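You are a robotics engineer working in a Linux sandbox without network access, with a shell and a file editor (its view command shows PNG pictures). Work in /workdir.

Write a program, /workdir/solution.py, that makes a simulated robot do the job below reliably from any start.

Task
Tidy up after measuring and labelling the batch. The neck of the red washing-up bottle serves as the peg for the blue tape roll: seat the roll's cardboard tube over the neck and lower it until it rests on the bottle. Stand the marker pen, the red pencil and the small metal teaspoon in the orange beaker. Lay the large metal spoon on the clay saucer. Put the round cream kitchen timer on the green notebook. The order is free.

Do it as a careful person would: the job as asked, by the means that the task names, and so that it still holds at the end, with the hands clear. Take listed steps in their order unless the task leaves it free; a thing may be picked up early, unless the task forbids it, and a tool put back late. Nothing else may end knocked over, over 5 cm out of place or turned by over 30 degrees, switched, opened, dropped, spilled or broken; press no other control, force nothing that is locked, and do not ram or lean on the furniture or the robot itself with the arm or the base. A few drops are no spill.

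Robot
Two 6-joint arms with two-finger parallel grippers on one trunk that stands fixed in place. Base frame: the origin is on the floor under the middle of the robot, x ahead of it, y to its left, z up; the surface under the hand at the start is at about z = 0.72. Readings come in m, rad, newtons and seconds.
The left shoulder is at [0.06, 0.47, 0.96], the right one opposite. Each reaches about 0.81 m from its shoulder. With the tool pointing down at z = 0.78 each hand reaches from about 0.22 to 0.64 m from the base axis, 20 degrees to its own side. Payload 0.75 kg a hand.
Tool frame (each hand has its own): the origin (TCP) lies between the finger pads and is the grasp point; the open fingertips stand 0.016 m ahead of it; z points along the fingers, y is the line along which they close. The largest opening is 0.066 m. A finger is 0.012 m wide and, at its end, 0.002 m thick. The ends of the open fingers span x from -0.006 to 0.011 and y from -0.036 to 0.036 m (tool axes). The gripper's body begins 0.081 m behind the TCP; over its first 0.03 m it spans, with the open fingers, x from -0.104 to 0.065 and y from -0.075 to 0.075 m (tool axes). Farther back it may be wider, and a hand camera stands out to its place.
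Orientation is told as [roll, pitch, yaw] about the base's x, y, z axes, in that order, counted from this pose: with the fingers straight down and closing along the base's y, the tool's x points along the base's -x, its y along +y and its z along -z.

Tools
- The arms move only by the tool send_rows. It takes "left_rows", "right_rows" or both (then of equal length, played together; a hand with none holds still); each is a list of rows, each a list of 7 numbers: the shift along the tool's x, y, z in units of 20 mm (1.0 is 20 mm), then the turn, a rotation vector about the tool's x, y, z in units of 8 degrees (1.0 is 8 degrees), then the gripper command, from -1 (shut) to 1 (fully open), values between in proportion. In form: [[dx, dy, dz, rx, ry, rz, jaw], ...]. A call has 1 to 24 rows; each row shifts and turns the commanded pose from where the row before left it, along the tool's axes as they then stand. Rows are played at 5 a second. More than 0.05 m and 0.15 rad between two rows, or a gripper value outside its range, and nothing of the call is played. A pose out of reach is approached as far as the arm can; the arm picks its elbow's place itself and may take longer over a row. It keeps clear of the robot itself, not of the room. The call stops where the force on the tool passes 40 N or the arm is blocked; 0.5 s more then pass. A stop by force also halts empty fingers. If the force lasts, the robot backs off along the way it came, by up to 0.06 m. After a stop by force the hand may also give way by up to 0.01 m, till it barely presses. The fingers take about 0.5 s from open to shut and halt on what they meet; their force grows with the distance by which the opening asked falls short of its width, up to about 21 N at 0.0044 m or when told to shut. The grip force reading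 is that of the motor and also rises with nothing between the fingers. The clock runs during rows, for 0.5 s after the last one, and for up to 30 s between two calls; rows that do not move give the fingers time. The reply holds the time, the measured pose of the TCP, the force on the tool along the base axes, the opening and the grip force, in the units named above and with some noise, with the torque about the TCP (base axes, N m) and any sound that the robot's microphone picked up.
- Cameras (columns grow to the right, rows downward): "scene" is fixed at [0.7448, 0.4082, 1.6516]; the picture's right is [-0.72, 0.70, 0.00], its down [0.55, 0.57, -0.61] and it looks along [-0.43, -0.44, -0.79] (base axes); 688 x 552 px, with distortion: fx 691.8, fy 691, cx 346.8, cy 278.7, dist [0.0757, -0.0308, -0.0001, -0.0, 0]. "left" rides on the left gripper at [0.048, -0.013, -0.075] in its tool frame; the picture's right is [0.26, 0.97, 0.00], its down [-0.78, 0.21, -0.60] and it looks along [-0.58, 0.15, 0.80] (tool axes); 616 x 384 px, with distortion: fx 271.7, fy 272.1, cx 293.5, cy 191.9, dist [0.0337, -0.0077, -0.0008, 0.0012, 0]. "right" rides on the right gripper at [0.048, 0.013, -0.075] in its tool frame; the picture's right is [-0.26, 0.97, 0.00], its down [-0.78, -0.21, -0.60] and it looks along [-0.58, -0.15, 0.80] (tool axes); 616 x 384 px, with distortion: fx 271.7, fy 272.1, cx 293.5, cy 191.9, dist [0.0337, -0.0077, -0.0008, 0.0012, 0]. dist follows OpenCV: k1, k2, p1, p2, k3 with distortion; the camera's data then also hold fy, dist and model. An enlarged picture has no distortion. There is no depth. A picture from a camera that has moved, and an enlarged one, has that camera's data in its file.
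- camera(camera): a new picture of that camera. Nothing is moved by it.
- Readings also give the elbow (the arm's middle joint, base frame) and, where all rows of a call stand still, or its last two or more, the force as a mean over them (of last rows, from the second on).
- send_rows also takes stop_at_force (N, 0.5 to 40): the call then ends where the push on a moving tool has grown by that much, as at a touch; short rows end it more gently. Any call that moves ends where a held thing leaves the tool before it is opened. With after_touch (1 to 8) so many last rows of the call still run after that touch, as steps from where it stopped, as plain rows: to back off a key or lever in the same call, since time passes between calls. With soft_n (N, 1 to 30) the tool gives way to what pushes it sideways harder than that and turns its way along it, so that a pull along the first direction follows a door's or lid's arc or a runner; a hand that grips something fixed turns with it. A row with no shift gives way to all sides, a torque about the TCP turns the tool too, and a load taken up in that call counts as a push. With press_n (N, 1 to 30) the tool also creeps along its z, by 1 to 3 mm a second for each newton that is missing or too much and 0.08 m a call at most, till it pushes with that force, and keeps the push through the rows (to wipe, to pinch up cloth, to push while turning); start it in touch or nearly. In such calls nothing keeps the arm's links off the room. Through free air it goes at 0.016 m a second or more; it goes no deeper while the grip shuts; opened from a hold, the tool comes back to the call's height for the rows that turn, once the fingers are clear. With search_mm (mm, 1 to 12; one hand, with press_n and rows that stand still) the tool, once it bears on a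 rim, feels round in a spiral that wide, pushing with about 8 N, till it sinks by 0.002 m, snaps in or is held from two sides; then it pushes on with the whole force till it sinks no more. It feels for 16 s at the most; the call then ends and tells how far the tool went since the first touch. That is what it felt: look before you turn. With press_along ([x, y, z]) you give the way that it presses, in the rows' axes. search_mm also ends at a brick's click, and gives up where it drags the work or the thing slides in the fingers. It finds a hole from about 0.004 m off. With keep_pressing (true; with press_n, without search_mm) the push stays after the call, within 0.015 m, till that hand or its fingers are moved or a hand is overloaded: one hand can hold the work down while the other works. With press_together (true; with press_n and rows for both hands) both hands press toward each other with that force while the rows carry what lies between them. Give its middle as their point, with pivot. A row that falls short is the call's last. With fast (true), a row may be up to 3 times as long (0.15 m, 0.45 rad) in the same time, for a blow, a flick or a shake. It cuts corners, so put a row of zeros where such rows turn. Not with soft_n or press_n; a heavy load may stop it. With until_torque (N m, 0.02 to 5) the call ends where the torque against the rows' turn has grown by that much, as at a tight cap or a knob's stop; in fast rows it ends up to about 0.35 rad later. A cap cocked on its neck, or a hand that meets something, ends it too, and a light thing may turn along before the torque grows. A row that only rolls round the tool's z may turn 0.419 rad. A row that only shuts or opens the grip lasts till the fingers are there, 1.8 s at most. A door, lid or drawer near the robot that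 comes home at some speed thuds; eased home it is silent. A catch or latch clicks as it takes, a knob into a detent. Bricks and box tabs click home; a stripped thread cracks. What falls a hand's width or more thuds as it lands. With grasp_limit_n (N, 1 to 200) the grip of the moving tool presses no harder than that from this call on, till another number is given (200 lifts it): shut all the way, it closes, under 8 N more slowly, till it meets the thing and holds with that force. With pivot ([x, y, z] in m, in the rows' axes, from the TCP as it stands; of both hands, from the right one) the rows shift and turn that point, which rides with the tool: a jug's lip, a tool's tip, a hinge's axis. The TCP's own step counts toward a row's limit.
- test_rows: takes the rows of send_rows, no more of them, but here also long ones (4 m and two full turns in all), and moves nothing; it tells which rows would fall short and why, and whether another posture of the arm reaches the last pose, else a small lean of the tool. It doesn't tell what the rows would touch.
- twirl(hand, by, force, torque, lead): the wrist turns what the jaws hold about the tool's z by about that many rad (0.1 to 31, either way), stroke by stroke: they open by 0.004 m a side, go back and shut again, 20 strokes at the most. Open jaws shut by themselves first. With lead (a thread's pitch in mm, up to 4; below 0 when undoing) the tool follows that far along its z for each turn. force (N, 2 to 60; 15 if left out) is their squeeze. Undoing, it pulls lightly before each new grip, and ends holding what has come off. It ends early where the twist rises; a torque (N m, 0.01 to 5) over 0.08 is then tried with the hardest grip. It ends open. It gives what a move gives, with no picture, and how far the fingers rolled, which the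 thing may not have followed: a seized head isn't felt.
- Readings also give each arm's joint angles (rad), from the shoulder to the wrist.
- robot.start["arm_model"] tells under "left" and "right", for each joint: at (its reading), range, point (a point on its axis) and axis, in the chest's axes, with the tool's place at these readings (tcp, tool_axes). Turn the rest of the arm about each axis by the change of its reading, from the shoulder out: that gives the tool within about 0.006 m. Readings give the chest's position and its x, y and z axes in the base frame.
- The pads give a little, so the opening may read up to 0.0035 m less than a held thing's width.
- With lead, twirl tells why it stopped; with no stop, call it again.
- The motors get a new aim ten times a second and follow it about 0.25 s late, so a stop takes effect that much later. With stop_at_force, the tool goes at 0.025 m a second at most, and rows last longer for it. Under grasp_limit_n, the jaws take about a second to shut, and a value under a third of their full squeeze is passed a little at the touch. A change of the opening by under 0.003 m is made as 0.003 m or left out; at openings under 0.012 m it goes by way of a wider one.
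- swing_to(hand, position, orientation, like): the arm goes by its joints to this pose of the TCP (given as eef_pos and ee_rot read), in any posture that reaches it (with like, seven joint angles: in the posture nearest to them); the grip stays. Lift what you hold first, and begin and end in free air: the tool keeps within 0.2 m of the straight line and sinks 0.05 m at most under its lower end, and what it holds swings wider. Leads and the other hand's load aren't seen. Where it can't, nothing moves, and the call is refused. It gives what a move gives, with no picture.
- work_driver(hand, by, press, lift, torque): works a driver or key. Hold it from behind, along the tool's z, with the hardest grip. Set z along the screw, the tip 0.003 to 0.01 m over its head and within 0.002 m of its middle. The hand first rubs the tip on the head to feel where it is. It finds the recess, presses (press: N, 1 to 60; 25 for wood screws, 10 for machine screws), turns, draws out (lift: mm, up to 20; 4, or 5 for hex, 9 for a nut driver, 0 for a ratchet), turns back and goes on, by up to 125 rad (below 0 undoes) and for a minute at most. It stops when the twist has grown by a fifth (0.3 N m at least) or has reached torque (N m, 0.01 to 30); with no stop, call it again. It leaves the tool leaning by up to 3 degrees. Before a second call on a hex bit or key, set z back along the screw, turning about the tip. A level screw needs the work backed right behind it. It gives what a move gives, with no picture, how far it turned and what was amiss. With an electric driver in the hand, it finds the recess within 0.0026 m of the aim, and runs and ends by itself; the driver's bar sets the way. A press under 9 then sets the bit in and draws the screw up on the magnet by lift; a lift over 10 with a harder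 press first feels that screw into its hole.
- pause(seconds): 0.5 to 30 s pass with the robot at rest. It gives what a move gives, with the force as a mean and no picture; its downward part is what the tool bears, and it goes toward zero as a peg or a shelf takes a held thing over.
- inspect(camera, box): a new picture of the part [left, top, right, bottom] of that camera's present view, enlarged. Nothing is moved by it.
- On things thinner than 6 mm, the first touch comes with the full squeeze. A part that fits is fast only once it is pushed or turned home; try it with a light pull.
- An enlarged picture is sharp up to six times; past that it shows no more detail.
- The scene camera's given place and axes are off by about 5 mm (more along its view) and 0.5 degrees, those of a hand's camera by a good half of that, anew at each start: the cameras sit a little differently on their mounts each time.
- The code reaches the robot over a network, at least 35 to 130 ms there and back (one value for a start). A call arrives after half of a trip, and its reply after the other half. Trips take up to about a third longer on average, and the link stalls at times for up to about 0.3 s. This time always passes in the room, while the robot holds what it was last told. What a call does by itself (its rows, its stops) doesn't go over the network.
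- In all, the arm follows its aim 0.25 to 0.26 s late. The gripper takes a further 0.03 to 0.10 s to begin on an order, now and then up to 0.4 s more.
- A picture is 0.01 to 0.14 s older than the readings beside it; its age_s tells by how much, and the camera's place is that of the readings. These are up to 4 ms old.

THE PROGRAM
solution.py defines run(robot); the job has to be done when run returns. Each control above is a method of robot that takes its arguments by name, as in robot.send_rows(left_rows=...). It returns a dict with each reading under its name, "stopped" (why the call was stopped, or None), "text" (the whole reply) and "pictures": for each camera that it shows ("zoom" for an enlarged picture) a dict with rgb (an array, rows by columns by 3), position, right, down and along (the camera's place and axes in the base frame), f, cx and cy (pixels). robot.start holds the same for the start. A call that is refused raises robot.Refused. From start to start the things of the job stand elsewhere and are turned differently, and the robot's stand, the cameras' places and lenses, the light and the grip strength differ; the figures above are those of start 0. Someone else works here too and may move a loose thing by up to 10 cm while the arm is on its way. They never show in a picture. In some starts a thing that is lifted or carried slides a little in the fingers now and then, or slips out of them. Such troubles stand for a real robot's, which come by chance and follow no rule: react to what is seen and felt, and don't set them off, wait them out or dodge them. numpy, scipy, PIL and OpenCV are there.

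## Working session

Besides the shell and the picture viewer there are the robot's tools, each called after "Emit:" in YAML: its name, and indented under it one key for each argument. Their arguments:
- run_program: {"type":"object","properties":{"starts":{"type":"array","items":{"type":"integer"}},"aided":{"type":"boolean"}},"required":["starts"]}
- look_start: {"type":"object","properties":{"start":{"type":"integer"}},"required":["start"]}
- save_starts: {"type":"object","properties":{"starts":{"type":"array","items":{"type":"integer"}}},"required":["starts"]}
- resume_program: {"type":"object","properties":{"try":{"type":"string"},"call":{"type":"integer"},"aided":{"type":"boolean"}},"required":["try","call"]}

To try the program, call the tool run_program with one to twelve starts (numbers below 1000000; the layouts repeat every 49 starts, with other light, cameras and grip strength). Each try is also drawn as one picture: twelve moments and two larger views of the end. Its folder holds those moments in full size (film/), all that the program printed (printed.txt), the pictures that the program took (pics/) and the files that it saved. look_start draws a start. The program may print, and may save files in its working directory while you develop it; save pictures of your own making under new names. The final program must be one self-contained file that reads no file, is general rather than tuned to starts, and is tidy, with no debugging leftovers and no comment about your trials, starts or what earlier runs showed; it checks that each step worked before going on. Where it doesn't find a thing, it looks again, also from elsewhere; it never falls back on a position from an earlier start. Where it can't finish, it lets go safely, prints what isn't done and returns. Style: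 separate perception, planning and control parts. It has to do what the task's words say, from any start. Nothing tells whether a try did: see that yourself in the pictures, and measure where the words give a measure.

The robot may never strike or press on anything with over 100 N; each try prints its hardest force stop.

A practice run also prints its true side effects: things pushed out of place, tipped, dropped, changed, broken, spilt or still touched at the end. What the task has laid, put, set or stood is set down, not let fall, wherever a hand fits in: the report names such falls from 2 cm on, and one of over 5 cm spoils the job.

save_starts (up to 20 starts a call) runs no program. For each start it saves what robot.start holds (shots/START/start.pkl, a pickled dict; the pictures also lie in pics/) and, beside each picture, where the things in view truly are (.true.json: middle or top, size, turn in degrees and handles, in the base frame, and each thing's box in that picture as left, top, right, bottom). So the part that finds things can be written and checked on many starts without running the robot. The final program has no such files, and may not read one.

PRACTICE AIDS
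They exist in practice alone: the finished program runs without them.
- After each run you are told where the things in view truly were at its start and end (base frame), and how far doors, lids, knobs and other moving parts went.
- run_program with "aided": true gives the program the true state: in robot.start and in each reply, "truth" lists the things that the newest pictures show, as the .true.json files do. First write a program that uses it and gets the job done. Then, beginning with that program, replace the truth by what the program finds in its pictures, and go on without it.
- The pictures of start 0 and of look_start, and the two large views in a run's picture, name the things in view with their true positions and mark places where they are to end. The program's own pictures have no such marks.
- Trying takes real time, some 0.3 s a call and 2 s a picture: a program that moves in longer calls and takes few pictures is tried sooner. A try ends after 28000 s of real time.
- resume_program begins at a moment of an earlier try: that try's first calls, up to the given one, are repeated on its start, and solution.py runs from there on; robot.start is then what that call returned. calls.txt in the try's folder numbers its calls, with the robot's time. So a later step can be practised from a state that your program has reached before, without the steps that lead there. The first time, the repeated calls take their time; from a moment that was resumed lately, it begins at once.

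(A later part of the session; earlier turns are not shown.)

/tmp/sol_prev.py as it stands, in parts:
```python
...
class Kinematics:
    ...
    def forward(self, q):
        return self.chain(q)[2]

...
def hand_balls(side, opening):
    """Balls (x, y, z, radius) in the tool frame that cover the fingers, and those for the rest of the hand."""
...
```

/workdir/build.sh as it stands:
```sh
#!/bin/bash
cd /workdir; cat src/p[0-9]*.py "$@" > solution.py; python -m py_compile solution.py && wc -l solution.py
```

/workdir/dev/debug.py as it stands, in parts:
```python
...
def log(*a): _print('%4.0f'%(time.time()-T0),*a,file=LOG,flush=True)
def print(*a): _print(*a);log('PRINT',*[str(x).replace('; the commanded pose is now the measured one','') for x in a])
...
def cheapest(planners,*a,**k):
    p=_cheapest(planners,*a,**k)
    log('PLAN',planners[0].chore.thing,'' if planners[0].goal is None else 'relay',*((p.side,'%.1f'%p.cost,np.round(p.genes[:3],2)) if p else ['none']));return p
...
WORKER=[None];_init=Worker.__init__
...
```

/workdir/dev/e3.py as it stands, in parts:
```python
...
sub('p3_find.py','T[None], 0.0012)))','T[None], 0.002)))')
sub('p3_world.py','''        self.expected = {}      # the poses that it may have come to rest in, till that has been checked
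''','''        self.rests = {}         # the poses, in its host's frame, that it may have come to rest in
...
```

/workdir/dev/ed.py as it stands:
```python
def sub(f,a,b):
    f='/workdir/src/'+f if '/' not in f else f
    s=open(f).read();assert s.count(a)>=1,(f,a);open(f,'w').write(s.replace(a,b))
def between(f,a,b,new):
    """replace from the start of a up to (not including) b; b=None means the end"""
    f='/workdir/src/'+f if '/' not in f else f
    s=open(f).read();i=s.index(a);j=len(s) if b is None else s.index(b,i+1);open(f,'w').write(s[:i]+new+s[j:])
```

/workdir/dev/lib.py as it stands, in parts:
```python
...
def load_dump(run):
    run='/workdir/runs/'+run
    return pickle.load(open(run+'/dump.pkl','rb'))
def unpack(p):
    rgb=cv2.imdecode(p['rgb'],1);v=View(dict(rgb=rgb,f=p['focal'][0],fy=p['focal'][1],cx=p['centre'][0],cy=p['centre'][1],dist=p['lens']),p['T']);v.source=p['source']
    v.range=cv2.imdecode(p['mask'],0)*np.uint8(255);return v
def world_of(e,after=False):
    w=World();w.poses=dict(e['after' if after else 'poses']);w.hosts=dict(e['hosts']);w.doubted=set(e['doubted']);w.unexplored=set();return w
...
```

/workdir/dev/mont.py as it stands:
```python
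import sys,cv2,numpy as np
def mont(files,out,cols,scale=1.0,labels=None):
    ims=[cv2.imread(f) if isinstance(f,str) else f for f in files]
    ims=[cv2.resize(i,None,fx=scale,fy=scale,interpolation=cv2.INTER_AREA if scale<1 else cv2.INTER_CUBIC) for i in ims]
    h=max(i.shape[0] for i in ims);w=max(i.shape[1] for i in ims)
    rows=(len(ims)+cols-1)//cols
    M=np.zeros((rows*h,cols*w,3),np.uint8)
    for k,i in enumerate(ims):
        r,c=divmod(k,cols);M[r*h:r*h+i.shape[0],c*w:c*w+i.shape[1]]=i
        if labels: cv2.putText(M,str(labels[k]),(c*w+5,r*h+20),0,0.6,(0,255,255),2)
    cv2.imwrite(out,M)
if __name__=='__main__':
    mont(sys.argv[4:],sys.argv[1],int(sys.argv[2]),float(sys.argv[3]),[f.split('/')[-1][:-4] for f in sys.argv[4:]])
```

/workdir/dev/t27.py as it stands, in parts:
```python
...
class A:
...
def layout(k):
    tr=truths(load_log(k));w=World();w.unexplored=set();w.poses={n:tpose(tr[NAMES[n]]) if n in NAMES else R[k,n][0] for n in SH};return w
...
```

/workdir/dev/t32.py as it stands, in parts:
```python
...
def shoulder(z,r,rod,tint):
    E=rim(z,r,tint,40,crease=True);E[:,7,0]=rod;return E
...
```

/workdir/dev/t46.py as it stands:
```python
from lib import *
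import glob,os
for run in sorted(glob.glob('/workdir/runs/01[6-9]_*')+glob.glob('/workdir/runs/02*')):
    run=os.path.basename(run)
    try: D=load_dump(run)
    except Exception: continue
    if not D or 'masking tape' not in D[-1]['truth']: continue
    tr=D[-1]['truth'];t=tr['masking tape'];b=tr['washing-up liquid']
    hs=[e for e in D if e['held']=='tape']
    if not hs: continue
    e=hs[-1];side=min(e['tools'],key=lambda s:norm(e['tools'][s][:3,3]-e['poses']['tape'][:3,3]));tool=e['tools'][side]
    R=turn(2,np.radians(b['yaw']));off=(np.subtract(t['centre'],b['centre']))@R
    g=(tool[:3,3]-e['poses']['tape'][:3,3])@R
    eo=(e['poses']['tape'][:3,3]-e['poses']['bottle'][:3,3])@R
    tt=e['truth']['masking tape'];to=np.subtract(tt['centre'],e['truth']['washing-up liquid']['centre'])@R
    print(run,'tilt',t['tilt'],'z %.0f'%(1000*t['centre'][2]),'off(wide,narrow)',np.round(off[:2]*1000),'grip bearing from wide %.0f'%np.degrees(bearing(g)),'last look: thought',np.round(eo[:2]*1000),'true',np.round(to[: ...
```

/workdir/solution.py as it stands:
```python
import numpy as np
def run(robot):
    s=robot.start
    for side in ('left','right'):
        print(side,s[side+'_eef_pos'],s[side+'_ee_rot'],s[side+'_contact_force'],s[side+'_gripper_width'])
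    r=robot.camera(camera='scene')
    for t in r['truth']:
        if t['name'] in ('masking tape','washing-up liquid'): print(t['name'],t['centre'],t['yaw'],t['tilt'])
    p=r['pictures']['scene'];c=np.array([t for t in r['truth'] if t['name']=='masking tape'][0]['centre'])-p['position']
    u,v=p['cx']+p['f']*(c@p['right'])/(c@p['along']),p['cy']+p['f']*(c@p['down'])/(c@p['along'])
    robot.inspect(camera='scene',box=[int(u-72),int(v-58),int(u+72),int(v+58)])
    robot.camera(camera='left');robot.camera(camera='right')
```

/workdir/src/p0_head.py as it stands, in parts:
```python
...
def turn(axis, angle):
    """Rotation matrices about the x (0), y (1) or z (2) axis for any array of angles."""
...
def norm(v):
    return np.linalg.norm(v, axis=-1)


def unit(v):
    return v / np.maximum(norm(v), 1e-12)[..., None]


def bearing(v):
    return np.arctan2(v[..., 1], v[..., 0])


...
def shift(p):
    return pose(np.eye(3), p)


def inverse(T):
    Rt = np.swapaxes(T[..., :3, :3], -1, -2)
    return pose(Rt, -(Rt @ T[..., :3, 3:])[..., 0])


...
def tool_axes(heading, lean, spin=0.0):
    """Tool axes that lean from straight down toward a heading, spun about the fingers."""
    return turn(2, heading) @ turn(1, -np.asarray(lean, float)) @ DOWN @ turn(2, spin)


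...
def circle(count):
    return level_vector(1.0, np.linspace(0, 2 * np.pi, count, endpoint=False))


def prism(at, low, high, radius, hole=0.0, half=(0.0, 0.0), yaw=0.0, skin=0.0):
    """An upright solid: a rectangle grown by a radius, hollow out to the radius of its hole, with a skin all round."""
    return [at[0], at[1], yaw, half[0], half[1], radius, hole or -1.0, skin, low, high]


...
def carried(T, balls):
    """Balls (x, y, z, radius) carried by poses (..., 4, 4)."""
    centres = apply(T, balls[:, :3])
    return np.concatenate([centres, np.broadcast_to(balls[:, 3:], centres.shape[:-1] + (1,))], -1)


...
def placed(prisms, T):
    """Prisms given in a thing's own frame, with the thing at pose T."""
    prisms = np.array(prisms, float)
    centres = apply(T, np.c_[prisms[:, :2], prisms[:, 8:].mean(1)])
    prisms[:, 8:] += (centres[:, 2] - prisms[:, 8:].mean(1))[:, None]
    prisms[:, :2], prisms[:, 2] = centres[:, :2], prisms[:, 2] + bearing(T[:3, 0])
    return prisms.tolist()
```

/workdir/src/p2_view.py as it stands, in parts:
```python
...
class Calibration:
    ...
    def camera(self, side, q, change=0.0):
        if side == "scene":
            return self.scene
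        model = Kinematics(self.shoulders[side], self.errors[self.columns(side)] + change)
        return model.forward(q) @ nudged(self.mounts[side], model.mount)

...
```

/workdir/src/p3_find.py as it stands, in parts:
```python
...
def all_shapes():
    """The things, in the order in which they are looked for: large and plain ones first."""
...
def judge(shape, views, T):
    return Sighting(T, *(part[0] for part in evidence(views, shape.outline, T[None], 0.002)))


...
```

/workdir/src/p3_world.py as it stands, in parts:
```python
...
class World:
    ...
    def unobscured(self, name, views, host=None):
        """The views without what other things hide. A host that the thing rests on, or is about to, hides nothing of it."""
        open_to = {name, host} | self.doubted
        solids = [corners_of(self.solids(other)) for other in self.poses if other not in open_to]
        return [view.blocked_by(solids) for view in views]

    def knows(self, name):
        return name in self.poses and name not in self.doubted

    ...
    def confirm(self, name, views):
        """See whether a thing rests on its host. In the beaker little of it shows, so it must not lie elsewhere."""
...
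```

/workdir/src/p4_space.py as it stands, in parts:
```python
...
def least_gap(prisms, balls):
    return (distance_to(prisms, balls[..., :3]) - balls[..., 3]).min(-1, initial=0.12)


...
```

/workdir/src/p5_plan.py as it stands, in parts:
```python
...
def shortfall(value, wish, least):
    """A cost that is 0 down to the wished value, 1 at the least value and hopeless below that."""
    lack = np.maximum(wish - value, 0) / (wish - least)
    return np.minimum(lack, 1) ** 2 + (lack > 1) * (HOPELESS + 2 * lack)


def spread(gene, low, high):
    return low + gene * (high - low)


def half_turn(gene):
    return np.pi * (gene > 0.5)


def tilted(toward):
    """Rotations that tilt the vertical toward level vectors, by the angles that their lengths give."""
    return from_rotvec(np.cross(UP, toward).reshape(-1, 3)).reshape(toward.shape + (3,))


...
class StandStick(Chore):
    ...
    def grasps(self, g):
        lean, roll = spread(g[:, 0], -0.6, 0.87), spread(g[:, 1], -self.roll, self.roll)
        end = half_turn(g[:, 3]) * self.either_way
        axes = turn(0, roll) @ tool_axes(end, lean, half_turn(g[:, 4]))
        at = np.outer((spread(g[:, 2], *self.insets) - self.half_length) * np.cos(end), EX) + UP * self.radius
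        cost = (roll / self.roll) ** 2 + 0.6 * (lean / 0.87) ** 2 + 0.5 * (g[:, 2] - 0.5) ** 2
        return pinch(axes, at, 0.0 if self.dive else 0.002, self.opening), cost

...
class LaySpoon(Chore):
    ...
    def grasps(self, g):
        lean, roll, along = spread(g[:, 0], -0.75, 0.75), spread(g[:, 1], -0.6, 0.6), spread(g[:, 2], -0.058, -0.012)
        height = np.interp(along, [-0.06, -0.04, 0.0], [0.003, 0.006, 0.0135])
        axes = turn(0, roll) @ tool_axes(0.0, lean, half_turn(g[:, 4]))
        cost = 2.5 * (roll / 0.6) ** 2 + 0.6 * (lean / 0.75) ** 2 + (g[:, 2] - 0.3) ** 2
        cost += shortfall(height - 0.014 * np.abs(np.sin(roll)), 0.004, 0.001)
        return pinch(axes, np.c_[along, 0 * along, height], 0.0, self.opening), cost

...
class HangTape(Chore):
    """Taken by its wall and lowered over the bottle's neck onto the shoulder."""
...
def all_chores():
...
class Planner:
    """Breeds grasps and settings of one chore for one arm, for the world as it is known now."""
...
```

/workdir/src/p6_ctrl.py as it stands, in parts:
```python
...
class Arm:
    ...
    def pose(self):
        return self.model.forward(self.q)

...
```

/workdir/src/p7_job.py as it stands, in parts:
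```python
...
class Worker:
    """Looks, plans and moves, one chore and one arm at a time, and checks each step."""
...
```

View /workdir/dev/m.png

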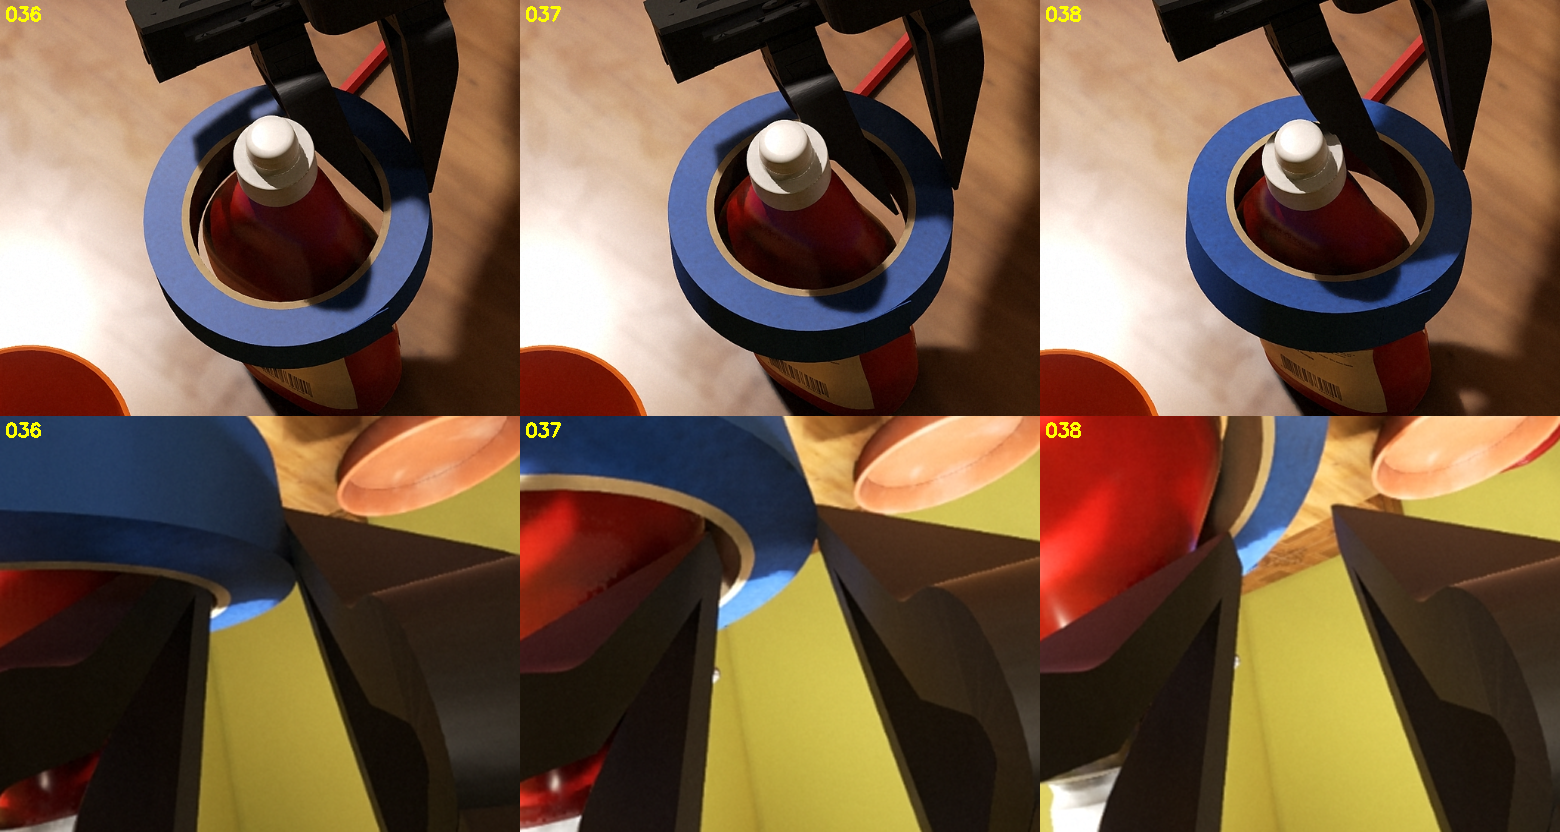

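```bash
cd /workdir && ./build.sh dev/debug.py && cd dev && cat > t53.py <<'E'
from lib import *
SH=all_shapes();ch=all_chores()[1]
sol=placed(SH['bottle'].solids,np.eye(4))
for opening in (0.024,0.021):
  for flip in (0,1):
    for up in (0,0.004):
        row=[]
        for lean in np.arange(0.5,1.21,0.1):
            g=np.array([[0,(lean/0.95+1)/2,0,0,flip]]);G,_=ch.grasps(g)
            T=shift(UP*(ch.SEAT+up))@G[0]
            f,b=hand_balls('right',opening);F=carried(T,f);B=carried(T,b)
            row.append('%4.1f/%4.1f/%3.0f'%(1000*least_gap(sol[:-2],F),1000*least_gap(sol[-2:],F),1000*least_gap(sol,B)))
        print(opening,flip,up,*row)
E
python t53.py; grep -h "PLAN tape" ../runs/0{22,28,29,35}_*/log.txt | awk '{print $4,$5,$6,$7,$8}' | paste - - - - ; python t46.py 2>/dev/null | tail -18
```

```text
2196 solution.py
0.024 0 0 -3.8/-4.9/  9 -3.7/-2.6/ 16 -2.8/-0.1/ 22 -2.6/ 2.5/ 27 -2.6/ 3.8/ 32 -1.9/ 5.2/ 38 -2.8/ 6.5/ 40 -2.9/ 6.9/ 40
0.024 0 0.004 -1.4/-4.7/ 12 -1.8/-2.6/ 17 -1.8/-0.1/ 23 -1.1/ 2.5/ 28 -0.9/ 3.8/ 33 -1.4/ 5.2/ 38 -1.2/ 6.5/ 42 -1.8/ 6.9/ 41
0.024 1 0 -4.0/-4.4/ 12 -3.8/-2.1/ 18 -2.6/ 0.4/ 20 -2.8/ 2.9/ 23 -2.4/ 4.1/ 27 -2.0/ 5.5/ 32 -3.0/ 6.6/ 37 -2.8/ 7.1/ 41
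0.024 1 0.004 -1.5/-4.3/ 14 -1.8/-2.1/ 20 -1.6/ 0.4/ 23 -0.8/ 2.9/ 25 -1.2/ 4.1/ 29 -1.4/ 5.5/ 33 -0.9/ 6.6/ 38 -2.1/ 7.1/ 42
0.021 0 0 -2.8/-3.6/  9 -2.6/-1.3/ 16 -1.6/ 1.0/ 22 -1.2/ 3.6/ 27 -1.1/ 5.1/ 32 -0.6/ 6.4/ 38 -1.6/ 7.7/ 40 -1.6/ 8.3/ 40
0.021 0 0.004 -0.2/-3.4/ 12 -0.5/-1.3/ 17 -0.4/ 1.0/ 23  0.3/ 3.6/ 28  0.3/ 5.1/ 33 -0.2/ 6.4/ 38  0.1/ 7.7/ 42 -0.6/ 8.3/ 41
0.021 1 0 -3.0/-3.2/ 12 -2.6/-0.8/ 18 -1.4/ 1.5/ 20 -1.3/ 4.0/ 23 -1.0/ 5.4/ 27 -1.0/ 6.7/ 32 -1.7/ 8.0/ 37 -1.4/ 8.5/ 41
0.021 1 0.004 -0.3/-3.1/ 14 -0.5/-0.8/ 20 -0.2/ 1.5/ 23  0.5/ 4.0/ 25 -0.0/ 5.4/ 29 -0.0/ 6.7/ 33  0.3/ 8.0/ 38 -0.9/ 8.5/ 42
left 2.1 [0.83 1. 0.7	left 1.7 [0.14 0.08 0.85]	left 1.8 [0.54 0.07 0.59]	left 1.7 [0.16 0.91 0.17]
left 2.3 [0.56 0. 0.4	right 1.7 [0.6 0.14 0.02]	left 1.8 [0.54 0.07 0.82]	left 2.0 [0.54 0.08 0.65]
left 2.2 [0.56 0. 0.4	left 1.7 [0.07 0.12 0.31]	left 1.6 [0.22 0.9 0.03]	left 1.7 [0.92 0.92 0.65]
left 1.8 [0.36 0.08 0.66]	left 1.7 [0.65 0.1 0.3	left 1.7 [0.67 0.14 0.21]	right 1.8 [0.57 0.09 0.76]
left 2.3 [0.09 0.08 0.3	left 1.9 [0.34 0. 0.42]	right 1.7 [0.17 0.9 0.3	left 1.7 [0.18 0.15 0.13]
left 1.6 [0.22 0.89 0.95]			
020_start13 tilt 9 z 859 off(wide,narrow) [2. 0.] grip bearing from wide 102 last look: thought [-1.  3.] true [-1.  3.] tilt 4
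020_start14 tilt 5 z 860 off(wide,narrow) [-1. -3.] grip bearing from wide 78 last look: thought [1. 1.] true [-0. -1.] tilt 0
020_start9 tilt 10 z 858 off(wide,narrow) [ 3. -4.] grip bearing from wide -72 last look: thought [-1.  1.] true [11. -4.] tilt 2
022_start15 tilt 10 z 859 off(wide,narrow) [-2.  1.] grip bearing from wide 67 last look: thought [ 0. -1.] true [ 3. -1.] tilt 5
022_start16 tilt 8 z 858 off(wide,narrow) [3. 1.] grip bearing from wide 121 last look: thought [ 0. -2.] true [-1. -2.] tilt 2
022_start2 tilt 12 z 859 off(wide,narrow) [3. 2.] grip bearing from wide 109 last look: thought [ 0. -0.] true [-3. -2.] tilt 9
022_start3 tilt 11 z 861 off(wide,narrow) [-0. -4.] grip bearing from wide -112 last look: thought [-1.  1.] true [1. 1.] tilt 2
022_start5 tilt 30 z 857 off(wide,narrow) [-1. -8.] grip bearing from wide -65 last look: thought [1. 0.] true [ 1. -1.] tilt 1
028_start18 tilt 4 z 859 off(wide,narrow) [1. 0.] grip bearing from wide 119 last look: thought [-1.  1.] true [0. 3.] tilt 1
028_start19 tilt 4 z 860 off(wide,narrow) [-1. -0.] grip bearing from wide -77 last look: thought [ 1. -1.] true [1. 4.] tilt 1
028_start53 tilt 7 z 860 off(wide,narrow) [-1. -2.] grip bearing from wide -88 last look: thought [ 0. -0.] true [0. 0.] tilt 4
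028_start54 tilt 2 z 861 off(wide,narrow) [ 0. -1.] grip bearing from wide -64 last look: thought [1. 1.] true [1. 0.] tilt 0
028_start55 tilt 3 z 861 off(wide,narrow) [ 0. -1.] grip bearing from wide -64 last look: thought [0. 1.] true [1. 0.] tilt 1
029_start57 tilt 19 z 858 off(wide,narrow) [-2.  5.] grip bearing from wide 60 last look: thought [1. 2.] true [-0.  1.] tilt 1
029_start61 tilt 10 z 858 off(wide,narrow) [ 3. -1.] grip bearing from wide 58 last look: thought [0. 0.] true [-0. -2.] tilt 0
029_start62 tilt 11 z 859 off(wide,narrow) [2. 3.] grip bearing from wide 105 last look: thought [0. 1.] true [-1. -1.] tilt 4
029_start66 tilt 2 z 860 off(wide,narrow) [-0. -1.] grip bearing from wide -55 last look: thought [1. 0.] true [ 1. -0.] tilt 0
029_start68 tilt 4 z 859 off(wide,narrow) [-1. -1.] grip bearing from wide -57 last look: thought [0. 0.] true [-1. -3.] tilt 1
```

```bash
cd /workdir/dev && cat t27.py par.sh && cat > t54.py <<'E'
from lib import *
SH=all_shapes();ch=all_chores()[1]
z=np.array([105,115,125,135,145,160,175,188,195])*.001;wide=np.array([39,39,39,37,34,27,20,15,14])*.001;deep=np.array([25,25,25,23,21,18.5,16.5,14,14])*.001
zs=np.arange(0.12,0.196,0.002);sol=[prism((0,0),0,h,np.interp(h,z,deep),half=(np.interp(h,z,wide)-np.interp(h,z,deep),0)) for h in zs]+[prism((0,0),0.195,0.21,0.015),prism((0,0),0,0.225,0.01)]
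f,b=hand_balls('right',0.024)
for lean in (0.65,0.75,0.85,0.95,1.05):
    for around in (-0.5,-0.25,0,0.25,0.5):
        g=np.array([[around/2/np.pi,(lean/0.95+1)/2,0,0,0]]);G,_=ch.grasps(g);T=shift(UP*ch.SEAT)@G[0]
        s=np.arange(0,0.05,0.008)[:,None]
        print(lean,'%5.2f'%around,'up',np.round(1000*least_gap(sol,carried(shift(s*UP)@T,f)),1),'back',np.round(1000*least_gap(sol,carried(shift(-s*T[:3,2])@T,f)),1))
E
python t54.py
```

```text
from lib import *
import sys,time
SH=all_shapes();R=pickle.load(open('found.pkl','rb'))
class A:
    def __init__(s,side): s.side=side;s.model=Kinematics([0.06,0.47 if side=='left' else -0.47,0.96])
def layout(k):
    tr=truths(load_log(k));w=World();w.unexplored=set();w.poses={n:tpose(tr[NAMES[n]]) if n in NAMES else R[k,n][0] for n in SH};return w
if __name__=='__main__':
  for k in map(int,sys.argv[2:]):
    w=layout(k);out=[];t0=time.time()
    for c in all_chores():
        p=cheapest([Planner(w,c,A(s)) for s in SIDES])
        if p is None: out.append(c.thing[:3]+' NONE');continue
        g=p.genes
        out.append('%s %s%3.1f'%(c.thing[:3],p.side[0],p.cost)+('!' if p.cost>4 else ' ')+('(%.1f %.1f)'%(g[2],g[13]) if c.host=='beaker' else '(%.1f %.1f %.1f)'%(g[1],g[2],g[7]) if c.thing=='spoon' else ''))
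        H=w.poses[c.host];w.poses[c.thing]=H@c.rests(inverse(H)@A(p.side).model.forward(p.setting[-3])@p.hold)[0]
    print('%2d'%k,*out,'%.0fs'%(time.time()-t0),flush=True)
#!/bin/bash
# par.sh script : runs it on starts 0-9 and 10-19 side by side
export OMP_NUM_THREADS=1 OPENBLAS_NUM_THREADS=1
python $1 r1.pkl 0 1 2 3 4 5 6 7 8 9 > o1.txt 2>&1 &
python $1 r2.pkl 10 11 12 13 14 15 16 17 18 19 > o2.txt 2>&1
wait; cat o1.txt o2.txt
0.65 -0.50 up [-0.3 -0.9 -0.9  0.6  1.5  5.1  6.6] back [-0.3  2.3  5.9  9.1 12.7 16.  19.5]
0.65 -0.25 up [-0.3 -0.9 -0.9  0.6  1.5  5.1  6.6] back [-0.3  2.3  5.9  9.1 12.7 16.  19.5]
0.65  0.00 up [-0.3 -0.9 -0.9  0.6  1.5  5.1  6.6] back [-0.3  2.3  5.9  9.1 12.7 16.  19.5]
0.65  0.25 up [-0.9 -0.9 -0.9  0.6  1.5  5.1  6.6] back [-0.9  2.3  5.6  8.9 12.3 15.5 18.8]
0.65  0.50 up [-2.  -0.9 -0.9  0.6  1.5  5.1  6.6] back [-2.   1.5  4.7  7.8 11.1 14.5 18.3]
0.75 -0.50 up [1.3 1.7 1.7 2.2 2.4 5.1 7. ] back [ 1.3  4.7  8.1 11.5 14.9 18.3 21.7]
0.75 -0.25 up [1.  1.7 1.7 2.2 2.4 5.1 7. ] back [ 1.   4.4  7.5 11.2 14.3 17.6 21. ]
0.75  0.00 up [0.2 1.7 1.7 2.2 2.4 5.1 7. ] back [ 0.2  3.9  6.8 10.1 13.6 16.8 20.1]
0.75  0.25 up [-0.5  1.7  1.7  2.2  2.4  5.1  7. ] back [-0.5  2.8  6.   9.2 12.4 15.6 19.4]
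0.75  0.50 up [-2.4  0.5  1.7  2.2  2.4  5.1  7. ] back [-2.4  1.1  4.3  7.5 10.7 14.6 18.7]
0.85 -0.50 up [2.1 3.4 3.9 3.6 3.6 5.3 6.9] back [ 2.1  5.5  8.8 12.2 15.6 19.1 22.7]
0.85 -0.25 up [1.6 3.3 3.9 3.6 3.6 5.3 6.9] back [ 1.6  5.5  8.2 11.6 15.1 18.4 21.7]
0.85  0.00 up [0.7 2.8 3.9 3.6 3.6 5.3 6.9] back [ 0.7  4.2  7.4 10.5 13.8 17.  20.7]
0.85  0.25 up [-0.9  1.5  3.9  3.6  3.6  5.3  6.9] back [-0.9  2.7  5.6  8.9 12.1 15.7 19.8]
0.85  0.50 up [-2.8 -0.1  2.9  3.6  3.6  5.3  6.9] back [-2.8  0.6  3.8  7.  10.3 14.4 19. ]
0.95 -0.50 up [2.6 3.8 5.4 5.  5.  5.8 6.9] back [ 2.6  5.9  9.2 12.4 16.1 19.8 23.6]
0.95 -0.25 up [2.3 4.  5.7 5.  5.  5.8 6.9] back [ 2.3  5.8  8.9 12.1 15.4 18.7 22.4]
0.95  0.00 up [1.2 3.  4.8 5.  5.  5.8 6.9] back [ 1.2  4.2  7.4 10.8 14.  17.2 21.1]
0.95  0.25 up [-1.4  0.9  3.4  5.   5.   5.8  6.9] back [-1.4  2.1  5.1  8.4 11.7 15.4 20. ]
0.95  0.50 up [-3.4 -0.7  2.3  5.   5.   5.8  6.9] back [-3.4  0.1  3.3  6.5  9.8 13.9 19.1]
1.05 -0.50 up [2.8 4.3 5.7 6.4 6.4 6.6 7. ] back [ 2.8  6.   9.3 12.7 16.6 20.4 24.3]
1.05 -0.25 up [2.9 4.7 6.  6.4 6.4 6.6 7. ] back [ 2.9  6.1  9.6 12.5 15.7 19.  22.8]
1.05  0.00 up [0.8 2.5 4.4 6.4 6.4 6.6 7. ] back [ 0.8  3.7  7.  10.4 13.6 16.9 21.4]
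1.05  0.25 up [-1.8  0.4  2.8  5.3  6.4  6.6  7. ] back [-1.8  1.5  4.5  7.9 11.3 14.9 19.7]
1.05  0.50 up [-4.2 -1.4  1.6  4.5  6.4  6.6  7. ] back [-4.2 -0.3  2.6  5.9  9.2 13.3 18.6]
```

```bash
cd /workdir/dev && python - <<'E'
from ed import *
between('p5_plan.py','class HangTape','class PutTimer','''class HangTape(Chore):
    """Taken by its wall, with the fingers leaning well past the cap, and lowered over the bottle's neck onto the shoulder."""

    SEAT, snug, round = 0.128, 0.005, True

    def grasps(self, g):
        lean = spread(g[:, 1], -1.0, 1.0)
        axes = tool_axes(0.0, lean, half_turn(g[:, 4]))
        tips = np.outer(0.004 * np.sin(lean), EX) + [0, 0.047, 0.021] + axes[:, :, 2] * 0.011
        around = pose(turn(2, 2 * np.pi * g[:, 0]), np.zeros(3))
        return around @ pose(axes, tips - axes @ [0.0025, 0, TIP]), 4 * shortfall(np.abs(lean), 0.92, 0.4)

    def settings(self, g, hold):
        fingers = inverse(hold)[:, :3, 2] * [1, 1, 0]
        tilt = -fingers[:, None] * 0.5 * g[:, 1, None, None] * np.array([1, 1, 0.5, 0, 0])[:, None]
        heights = np.array([0.25, 0.21, 0.18, 0.155, self.SEAT]) + 0.04 * norm(tilt) + 0.008 * g[:, 2:3]
        ways = pose(turn(2, 2 * np.pi * g[:, :1]) @ tilted(tilt), heights[..., None] * UP)
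        return ways, g[:, 1] ** 2 + 3 * g[:, 2] ** 2

    def retreat(self, tool, thing):
        out_of_tube = -0.04 * tool[:, :3, 2]
        outward = unit((tool[:, :3, 3] - thing[:, :3, 3]) * [1, 1, 0])
        return np.stack([out_of_tube, out_of_tube + 0.02 * (UP + outward)], 1)

    def rests(self, T):
        return pose(tilted(np.vstack([np.zeros(3), 0.22 * circle(8), 0.45 * circle(12)])), self.SEAT * UP)


''')
E
cat > t55.py <<'E'
from lib import *
import os,time
ch=all_chores()[1]
for run in sorted(glob.glob('/workdir/runs/02[289]_*')+glob.glob('/workdir/runs/035_*')):
    run=os.path.basename(run);D=load_dump(run)
    n=[i for i,e in enumerate(D) if e['hosts'].get('tape')=='bottle' and e['held'] is None][0];e=D[n]
    w=world_of(e);w.rests['tape']=ch.rests(None);w.witnesses={k:[] for k in w.poses};views=[unpack(p) for p in e['views']];t=time.time()
    w.confirm('tape',views);T=w.poses['tape'];tr=e['truth']['masking tape']
    print(run,n,'fit %.2f'%judge(w.shapes['tape'],w.unobscured('tape',views,'bottle'),T).fit,'tilt %.0f true %d'%(np.degrees(np.arccos(T[2,2])),tr['tilt']),w.knows('tape'),'%.1fs'%(time.time()-t))
E
python t55.py
```

```text
022_start15 11 fit 0.90 tilt 13 true 10 True 0.3s
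022_start16 11 fit 0.84 tilt 13 true 8 True 0.3s
022_start2 11 fit 0.83 tilt 13 true 12 True 0.3s
022_start3 11 fit 0.80 tilt 13 true 11 True 0.2s
022_start5 12 fit 0.68 tilt 26 true 30 True 0.3s
028_start18 15 fit 0.88 tilt 13 true 8 True 0.3s
028_start19 11 fit 0.91 tilt nan true 4 True 0.2s
028_start53 11 fit 0.85 tilt 13 true 7 True 0.2s
028_start54 11 fit 0.81 tilt 0 true 2 True 0.3s
028_start55 11 fit 0.84 tilt 0 true 3 True 0.3s
029_start57 11 fit 0.69 tilt 26 true 19 True 0.3s
029_start61 12 fit 0.90 tilt 13 true 10 True 0.3s
029_start62 11 fit 0.82 tilt 13 true 11 True 0.3s
029_start66 15 fit 0.90 tilt nan true 2 True 0.3s
029_start68 11 fit 0.88 tilt nan true 4 True 0.3s
035_start20 11 fit 0.92 tilt nan true 5 True 0.3s
035_start21 11 fit 0.92 tilt nan true 3 True 0.3s
035_start22 11 fit 0.66 tilt 26 true 29 True 0.3s
035_start23 15 fit 0.86 tilt 13 true 10 True 0.3s
035_start57 11 fit 0.65 tilt 13 true 19 True 0.3s/workdir/dev/t55.py:9: RuntimeWarning: invalid value encountered in arccos
  print(run,n,'fit %.2f'%judge(w.shapes['tape'],w.unobscured('tape',views,'bottle'),T).fit,'tilt %.0f true %d'%(np.degrees(np.arccos(T[2,2])),tr['tilt']),w.knows('tape'),'%.1fs'%(time.time()-t))
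```

```bash
cd /workdir/dev && python - <<'E'
from ed import *
sub('p3_world.py','open_to = {name, host} | self.doubted\n','open_to = {name, host} | self.doubted.difference(self.hosts)\n')
E
cat > t56.py <<'E'
from t27 import *
for k in map(int,sys.argv[2:]):
    w=layout(k);c=all_chores()[1]
    p=cheapest([Planner(w,c,A(s)) for s in SIDES])
    if p is None: print(k,'NONE');continue
    m=A(p.side).model;T=m.forward(p.setting[-3]);b=(inverse(w.poses['bottle'])@T)
    print(k,p.side,'%.1f'%p.cost,'lean %.2f'%(2*p.genes[1]-1),'tilt %.2f up %.1f'%(p.genes[6],8*p.genes[7]),'bearing %.0f'%np.degrees(bearing(b[:3,1])))
E
./par.sh t56.py
cat > tapeonly.py <<'E'

_ac=all_chores
def all_chores(): return _ac()[1:2]
_sj=Arm.set_jaws;_sl=Worker.slide
def tape_state(tag):
    W=WORKER[0];W.rig.robot.camera(camera='scene');t=W.rig.robot.truth;a,b=t['masking tape'],t['washing-up liquid']
    o=np.subtract(a['centre'],b['centre'])@turn(2,np.radians(b['yaw']));arm=min(W.arms,key=lambda x:norm(x.pose[:3,3]-a['centre']))
    g=(arm.pose[:3,3]-b['centre'])@turn(2,np.radians(b['yaw']))
    log('TAPE',tag,'wide %.1f to-hand %.1f z %.0f tilt %d btilt %d w %.1f'%(1000*o[0],1000*o[1]*np.sign(g[1]),1000*a['centre'][2],a['tilt'],b['tilt'],1000*arm.opening))
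def set_jaws(a,o,**k):
    if o==0.024: tape_state('held')
    _sj(a,o,**k)
    if o==0.024: tape_state('open')
Arm.set_jaws=set_jaws
_work=Worker.work
def work(w): _work(w);tape_state('end ')
Worker.work=work
E
cd .. && ./build.sh dev/debug.py dev/tapeonly.py
```

```text
0 right 1.2 lean 0.98 tilt 0.29 up 0.4 bearing -112
1 left 1.1 lean 0.97 tilt 0.01 up 0.3 bearing -113
2 left 1.2 lean -0.98 tilt 0.14 up 0.3 bearing -66
3 left 1.1 lean 0.91 tilt 0.01 up 0.5 bearing -114
4 left 1.4 lean 0.97 tilt 0.15 up 0.3 bearing 68
5 left 1.2 lean -0.97 tilt 0.21 up 0.0 bearing 112
6 left 1.3 lean -0.84 tilt 0.03 up 0.6 bearing 114
7 left 1.1 lean 0.92 tilt 0.05 up 0.8 bearing 67
8 left 1.0 lean 0.96 tilt 0.00 up 0.1 bearing 66
9 left 1.2 lean -0.93 tilt 0.02 up 0.2 bearing 114
10 left 1.3 lean 0.89 tilt 0.02 up 0.6 bearing 66
11 left 1.0 lean 0.95 tilt 0.06 up 0.1 bearing -113
12 left 1.1 lean -0.96 tilt 0.03 up 0.6 bearing 113
13 left 1.1 lean -0.89 tilt 0.02 up 0.5 bearing -66
14 left 1.1 lean 0.92 tilt 0.00 up 0.5 bearing 67
15 left 1.2 lean 0.97 tilt 0.24 up 0.3 bearing 67
16 left 1.1 lean -0.97 tilt 0.05 up 0.4 bearing -69
17 left 1.1 lean -0.91 tilt 0.06 up 0.5 bearing 114
18 left 1.2 lean 0.90 tilt 0.04 up 0.4 bearing -114
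19 left 1.2 lean -0.94 tilt 0.18 up 0.3 bearing 113
2214 solution.py
```

Emit:
run_program:
  starts: [22,57,5,2,62,3]
  aided: true

```text
start 22: the program ran to its end; ended at 207 s after 117 calls; force stops 0; side effects: none; picture: runs/039_start22/film.png
truly, at the start (base frame, m): kitchen timer middle [0.514, -0.236, 0.737], turned 29.0 degrees; notebook middle [0.362, -0.472, 0.726], turned -71.0 degrees; spoon middle [0.246, 0.141, 0.729], turned -77.0 degrees; plant saucer middle [0.501, 0.259, 0.734], turned 97.0 degrees; marker pen middle [0.247, -0.056, 0.729], turned -17.0 degrees; orange beaker middle [0.67, -0.076, 0.778], turned 134.0 degrees; pencil middle [0.38, -0.12, 0.724], turned 0.0 degrees; teaspoon middle [0.311, -0.169, 0.727], turned -16.0 degrees; masking tape middle [0.421, 0.054, 0.732], turned 169.0 degrees; washing-up liquid middle [0.54, -0.045, 0.832], turned -83.0 degrees; dial middle [0.514, -0.236, 0.768], turned to 0.0 degrees (shut 0.0, open 355.0); white bottle cap middle [0.731, -0.307, 1.099], turned -46.0 degrees
truly, at the end (base frame, m): kitchen timer middle [0.514, -0.236, 0.737], turned 29.0 degrees; notebook middle [0.362, -0.472, 0.726], turned -71.0 degrees; spoon middle [0.246, 0.141, 0.729], turned -77.0 degrees; plant saucer middle [0.501, 0.259, 0.734], turned 97.0 degrees; marker pen middle [0.247, -0.056, 0.729], turned -17.0 degrees; orange beaker middle [0.67, -0.076, 0.778], turned 134.0 degrees; pencil middle [0.38, -0.12, 0.724], turned 0.0 degrees; teaspoon middle [0.311, -0.169, 0.727], turned -16.0 degrees; masking tape middle [0.54, -0.045, 0.861], turned -137.0 degrees; washing-up liquid middle [0.54, -0.045, 0.832], turned -84.0 degrees
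truly, parts that move: dial turns from 0 (shut) to 355 (open) degrees: 0 at the start, 0 to 0 on the way, 0 at the end

start 57: the program ran to its end; ended at 292 s after 167 calls; force stops 0; side effects: none; picture: runs/039_start57/film.png
truly, at the start (base frame, m): kitchen timer middle [0.472, -0.186, 0.737], turned -175.0 degrees; notebook middle [0.345, -0.325, 0.726], turned -88.0 degrees; spoon middle [0.26, 0.18, 0.729], turned -90.0 degrees; plant saucer middle [0.376, 0.35, 0.734], turned 89.0 degrees; marker pen middle [0.367, 0.074, 0.729], turned -10.0 degrees; orange beaker middle [0.552, 0.028, 0.778], turned -1.0 degrees; pencil middle [0.372, -0.073, 0.724], turned 93.0 degrees; teaspoon middle [0.474, -0.092, 0.727], turned 155.0 degrees; masking tape middle [0.4, 0.173, 0.732], turned -179.0 degrees; washing-up liquid middle [0.5, 0.183, 0.832], turned 90.0 degrees; dial middle [0.472, -0.186, 0.768], turned to 0.0 degrees (shut 0.0, open 355.0)
truly, at the end (base frame, m): kitchen timer middle [0.472, -0.186, 0.737], turned -175.0 degrees; notebook middle [0.345, -0.325, 0.726], turned -88.0 degrees; spoon middle [0.26, 0.18, 0.729], turned -90.0 degrees; plant saucer middle [0.376, 0.35, 0.734], turned 89.0 degrees; marker pen middle [0.367, 0.074, 0.729], turned -10.0 degrees; orange beaker middle [0.552, 0.028, 0.778], turned -1.0 degrees; pencil middle [0.372, -0.073, 0.724], turned 93.0 degrees; teaspoon middle [0.474, -0.092, 0.727], turned 155.0 degrees; masking tape middle [0.498, 0.181, 0.858], turned -170.0 degrees; washing-up liquid middle [0.5, 0.183, 0.832], turned 90.0 degrees
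truly, parts that move: dial turns from 0 (shut) to 355 (open) degrees: 0 at the start, 0 to 0 on the way, 0 at the end
the left arm was stopped: stopped in row 7 (left hand): the held thing left the tool; the commanded pose is now the measured one

start 5: the program ran to its end; ended at 206 s after 112 calls; force stops 0; side effects: none; picture: runs/039_start5/film.png
truly, at the start (base frame, m): kitchen timer middle [0.511, -0.165, 0.737], turned 36.0 degrees; notebook middle [0.358, -0.365, 0.726], turned -13.0 degrees; spoon middle [0.256, 0.264, 0.729], turned 101.0 degrees; plant saucer middle [0.401, 0.363, 0.734], turned 95.0 degrees; marker pen middle [0.426, 0.024, 0.729], turned -179.0 degrees; orange beaker middle [0.578, -0.016, 0.778], turned -177.0 degrees; pencil middle [0.261, -0.035, 0.724], turned -98.0 degrees; teaspoon middle [0.339, -0.096, 0.727], turned -94.0 degrees; masking tape middle [0.389, 0.153, 0.732], turned -159.0 degrees; washing-up liquid middle [0.666, 0.095, 0.832], turned -50.0 degrees; dial middle [0.511, -0.165, 0.768], turned to 0.0 degrees (shut 0.0, open 355.0)
truly, at the end (base frame, m): kitchen timer middle [0.511, -0.165, 0.737], turned 36.0 degrees; notebook middle [0.358, -0.365, 0.726], turned -13.0 degrees; spoon middle [0.256, 0.264, 0.729], turned 101.0 degrees; plant saucer middle [0.401, 0.363, 0.734], turned 95.0 degrees; marker pen middle [0.426, 0.024, 0.729], turned -179.0 degrees; orange beaker middle [0.578, -0.016, 0.778], turned -177.0 degrees; pencil middle [0.261, -0.035, 0.724], turned -98.0 degrees; teaspoon middle [0.339, -0.096, 0.727], turned -94.0 degrees; masking tape middle [0.662, 0.097, 0.858], turned 142.0 degrees; washing-up liquid middle [0.662, 0.094, 0.833], turned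 -58.0 degrees
truly, parts that move: dial turns from 0 (shut) to 355 (open) degrees: 0 at the start, 0 to 0 on the way, 0 at the end

start 2: the program ran to its end; ended at 214 s after 129 calls; force stops 0; side effects: none; picture: runs/039_start2/film.png
truly, at the start (base frame, m): kitchen timer middle [0.453, -0.201, 0.737], turned -83.0 degrees; notebook middle [0.283, -0.271, 0.726], turned -84.0 degrees; spoon middle [0.212, 0.207, 0.729], turned 71.0 degrees; plant saucer middle [0.423, 0.303, 0.734], turned -5.0 degrees; marker pen middle [0.33, 0.01, 0.729], turned 0.0 degrees; orange beaker middle [0.5, -0.07, 0.778], turned -90.0 degrees; pencil middle [0.318, -0.03, 0.724], turned -178.0 degrees; teaspoon middle [0.358, -0.097, 0.727], turned -154.0 degrees; masking tape middle [0.358, 0.12, 0.732], turned -116.0 degrees; washing-up liquid middle [0.573, 0.044, 0.832], turned 133.0 degrees; dial middle [0.453, -0.201, 0.768], turned to 0.0 degrees (shut 0.0, open 355.0); white bottle cap middle [0.681, -0.257, 1.099], turned -46.0 degrees
truly, at the end (base frame, m): kitchen timer middle [0.453, -0.201, 0.737], turned -83.0 degrees; notebook middle [0.283, -0.271, 0.726], turned -84.0 degrees; spoon middle [0.212, 0.207, 0.729], turned 71.0 degrees; plant saucer middle [0.423, 0.303, 0.734], turned -5.0 degrees; marker pen middle [0.33, 0.01, 0.729], turned 0.0 degrees; orange beaker middle [0.5, -0.07, 0.778], turned -90.0 degrees; pencil middle [0.318, -0.03, 0.724], turned -178.0 degrees; teaspoon middle [0.358, -0.097, 0.727], turned -154.0 degrees; masking tape middle [0.569, 0.044, 0.858], turned -91.0 degrees; washing-up liquid middle [0.572, 0.043, 0.832], turned 129.0 degrees
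truly, parts that move: dial turns from 0 (shut) to 355 (open) degrees: 0 at the start, 0 to 0 on the way, 0 at the end

start 62: the program ran to its end; ended at 200 s after 108 calls; force stops 0; side effects: none; picture: runs/039_start62/film.png
truly, at the start (base frame, m): kitchen timer middle [0.544, -0.348, 0.737], turned 122.0 degrees; notebook middle [0.303, -0.459, 0.726], turned -46.0 degrees; spoon middle [0.236, 0.01, 0.729], turned 77.0 degrees; plant saucer middle [0.498, 0.244, 0.734], turned -90.0 degrees; marker pen middle [0.354, -0.029, 0.729], turned -132.0 degrees; orange beaker middle [0.574, -0.105, 0.778], turned 163.0 degrees; pencil middle [0.38, -0.12, 0.724], turned 0.0 degrees; teaspoon middle [0.41, -0.193, 0.727], turned -141.0 degrees; masking tape middle [0.37, 0.1, 0.732], turned -90.0 degrees; washing-up liquid middle [0.565, 0.024, 0.832], turned 108.0 degrees
truly, at the end (base frame, m): kitchen timer middle [0.544, -0.348, 0.737], turned 122.0 degrees; notebook middle [0.303, -0.459, 0.726], turned -46.0 degrees; spoon middle [0.236, 0.01, 0.729], turned 77.0 degrees; plant saucer middle [0.498, 0.244, 0.734], turned -90.0 degrees; marker pen middle [0.354, -0.029, 0.729], turned -132.0 degrees; orange beaker middle [0.574, -0.105, 0.778], turned 163.0 degrees; pencil middle [0.38, -0.12, 0.724], turned 0.0 degrees; teaspoon middle [0.41, -0.193, 0.727], turned -141.0 degrees; masking tape middle [0.561, 0.024, 0.859], turned -17.0 degrees; washing-up liquid middle [0.565, 0.024, 0.832], turned 108.0 degrees
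truly, parts that move: dial turns from 0 (shut) to 355 (open) degrees: 0 at the start, 0 to 0 on the way, 0 at the end

start 3: the program ran to its end; ended at 179 s after 103 calls; force stops 0; side effects: none; picture: runs/039_start3/film.png
truly, at the start (base frame, m): kitchen timer middle [0.512, -0.241, 0.737], turned -168.0 degrees; notebook middle [0.342, -0.315, 0.726], turned 95.0 degrees; spoon middle [0.248, 0.056, 0.729], turned 88.0 degrees; plant saucer middle [0.42, 0.24, 0.734], turned -90.0 degrees; marker pen middle [0.357, 0.002, 0.729], turned 6.0 degrees; orange beaker middle [0.618, -0.088, 0.778], turned 99.0 degrees; pencil middle [0.34, -0.092, 0.724], turned -15.0 degrees; teaspoon middle [0.38, -0.2, 0.727], turned 0.0 degrees; masking tape middle [0.37, 0.1, 0.732], turned -90.0 degrees; washing-up liquid middle [0.566, 0.087, 0.832], turned -141.0 degrees; dial middle [0.512, -0.241, 0.768], turned to 0.0 degrees (shut 0.0, open 355.0); white bottle cap middle [0.731, -0.307, 1.099], turned -46.0 degrees; big vinegar bottle middle [0.731, -0.307, 0.913], turned -46.0 degrees
truly, at the end (base frame, m): kitchen timer middle [0.512, -0.241, 0.737], turned -168.0 degrees; notebook middle [0.342, -0.315, 0.726], turned 95.0 degrees; spoon middle [0.248, 0.056, 0.729], turned 88.0 degrees; plant saucer middle [0.42, 0.24, 0.734], turned -90.0 degrees; marker pen middle [0.357, 0.002, 0.729], turned 6.0 degrees; orange beaker middle [0.618, -0.088, 0.778], turned 99.0 degrees; pencil middle [0.34, -0.092, 0.724], turned -15.0 degrees; teaspoon middle [0.38, -0.2, 0.727], turned 0.0 degrees; masking tape middle [0.562, 0.088, 0.859], turned -117.0 degrees; washing-up liquid middle [0.566, 0.087, 0.832], turned -141.0 degrees
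truly, parts that move: dial turns from 0 (shut) to 355 (open) degrees: 0 at the start, 0 to 0 on the way, 0 at the end
```

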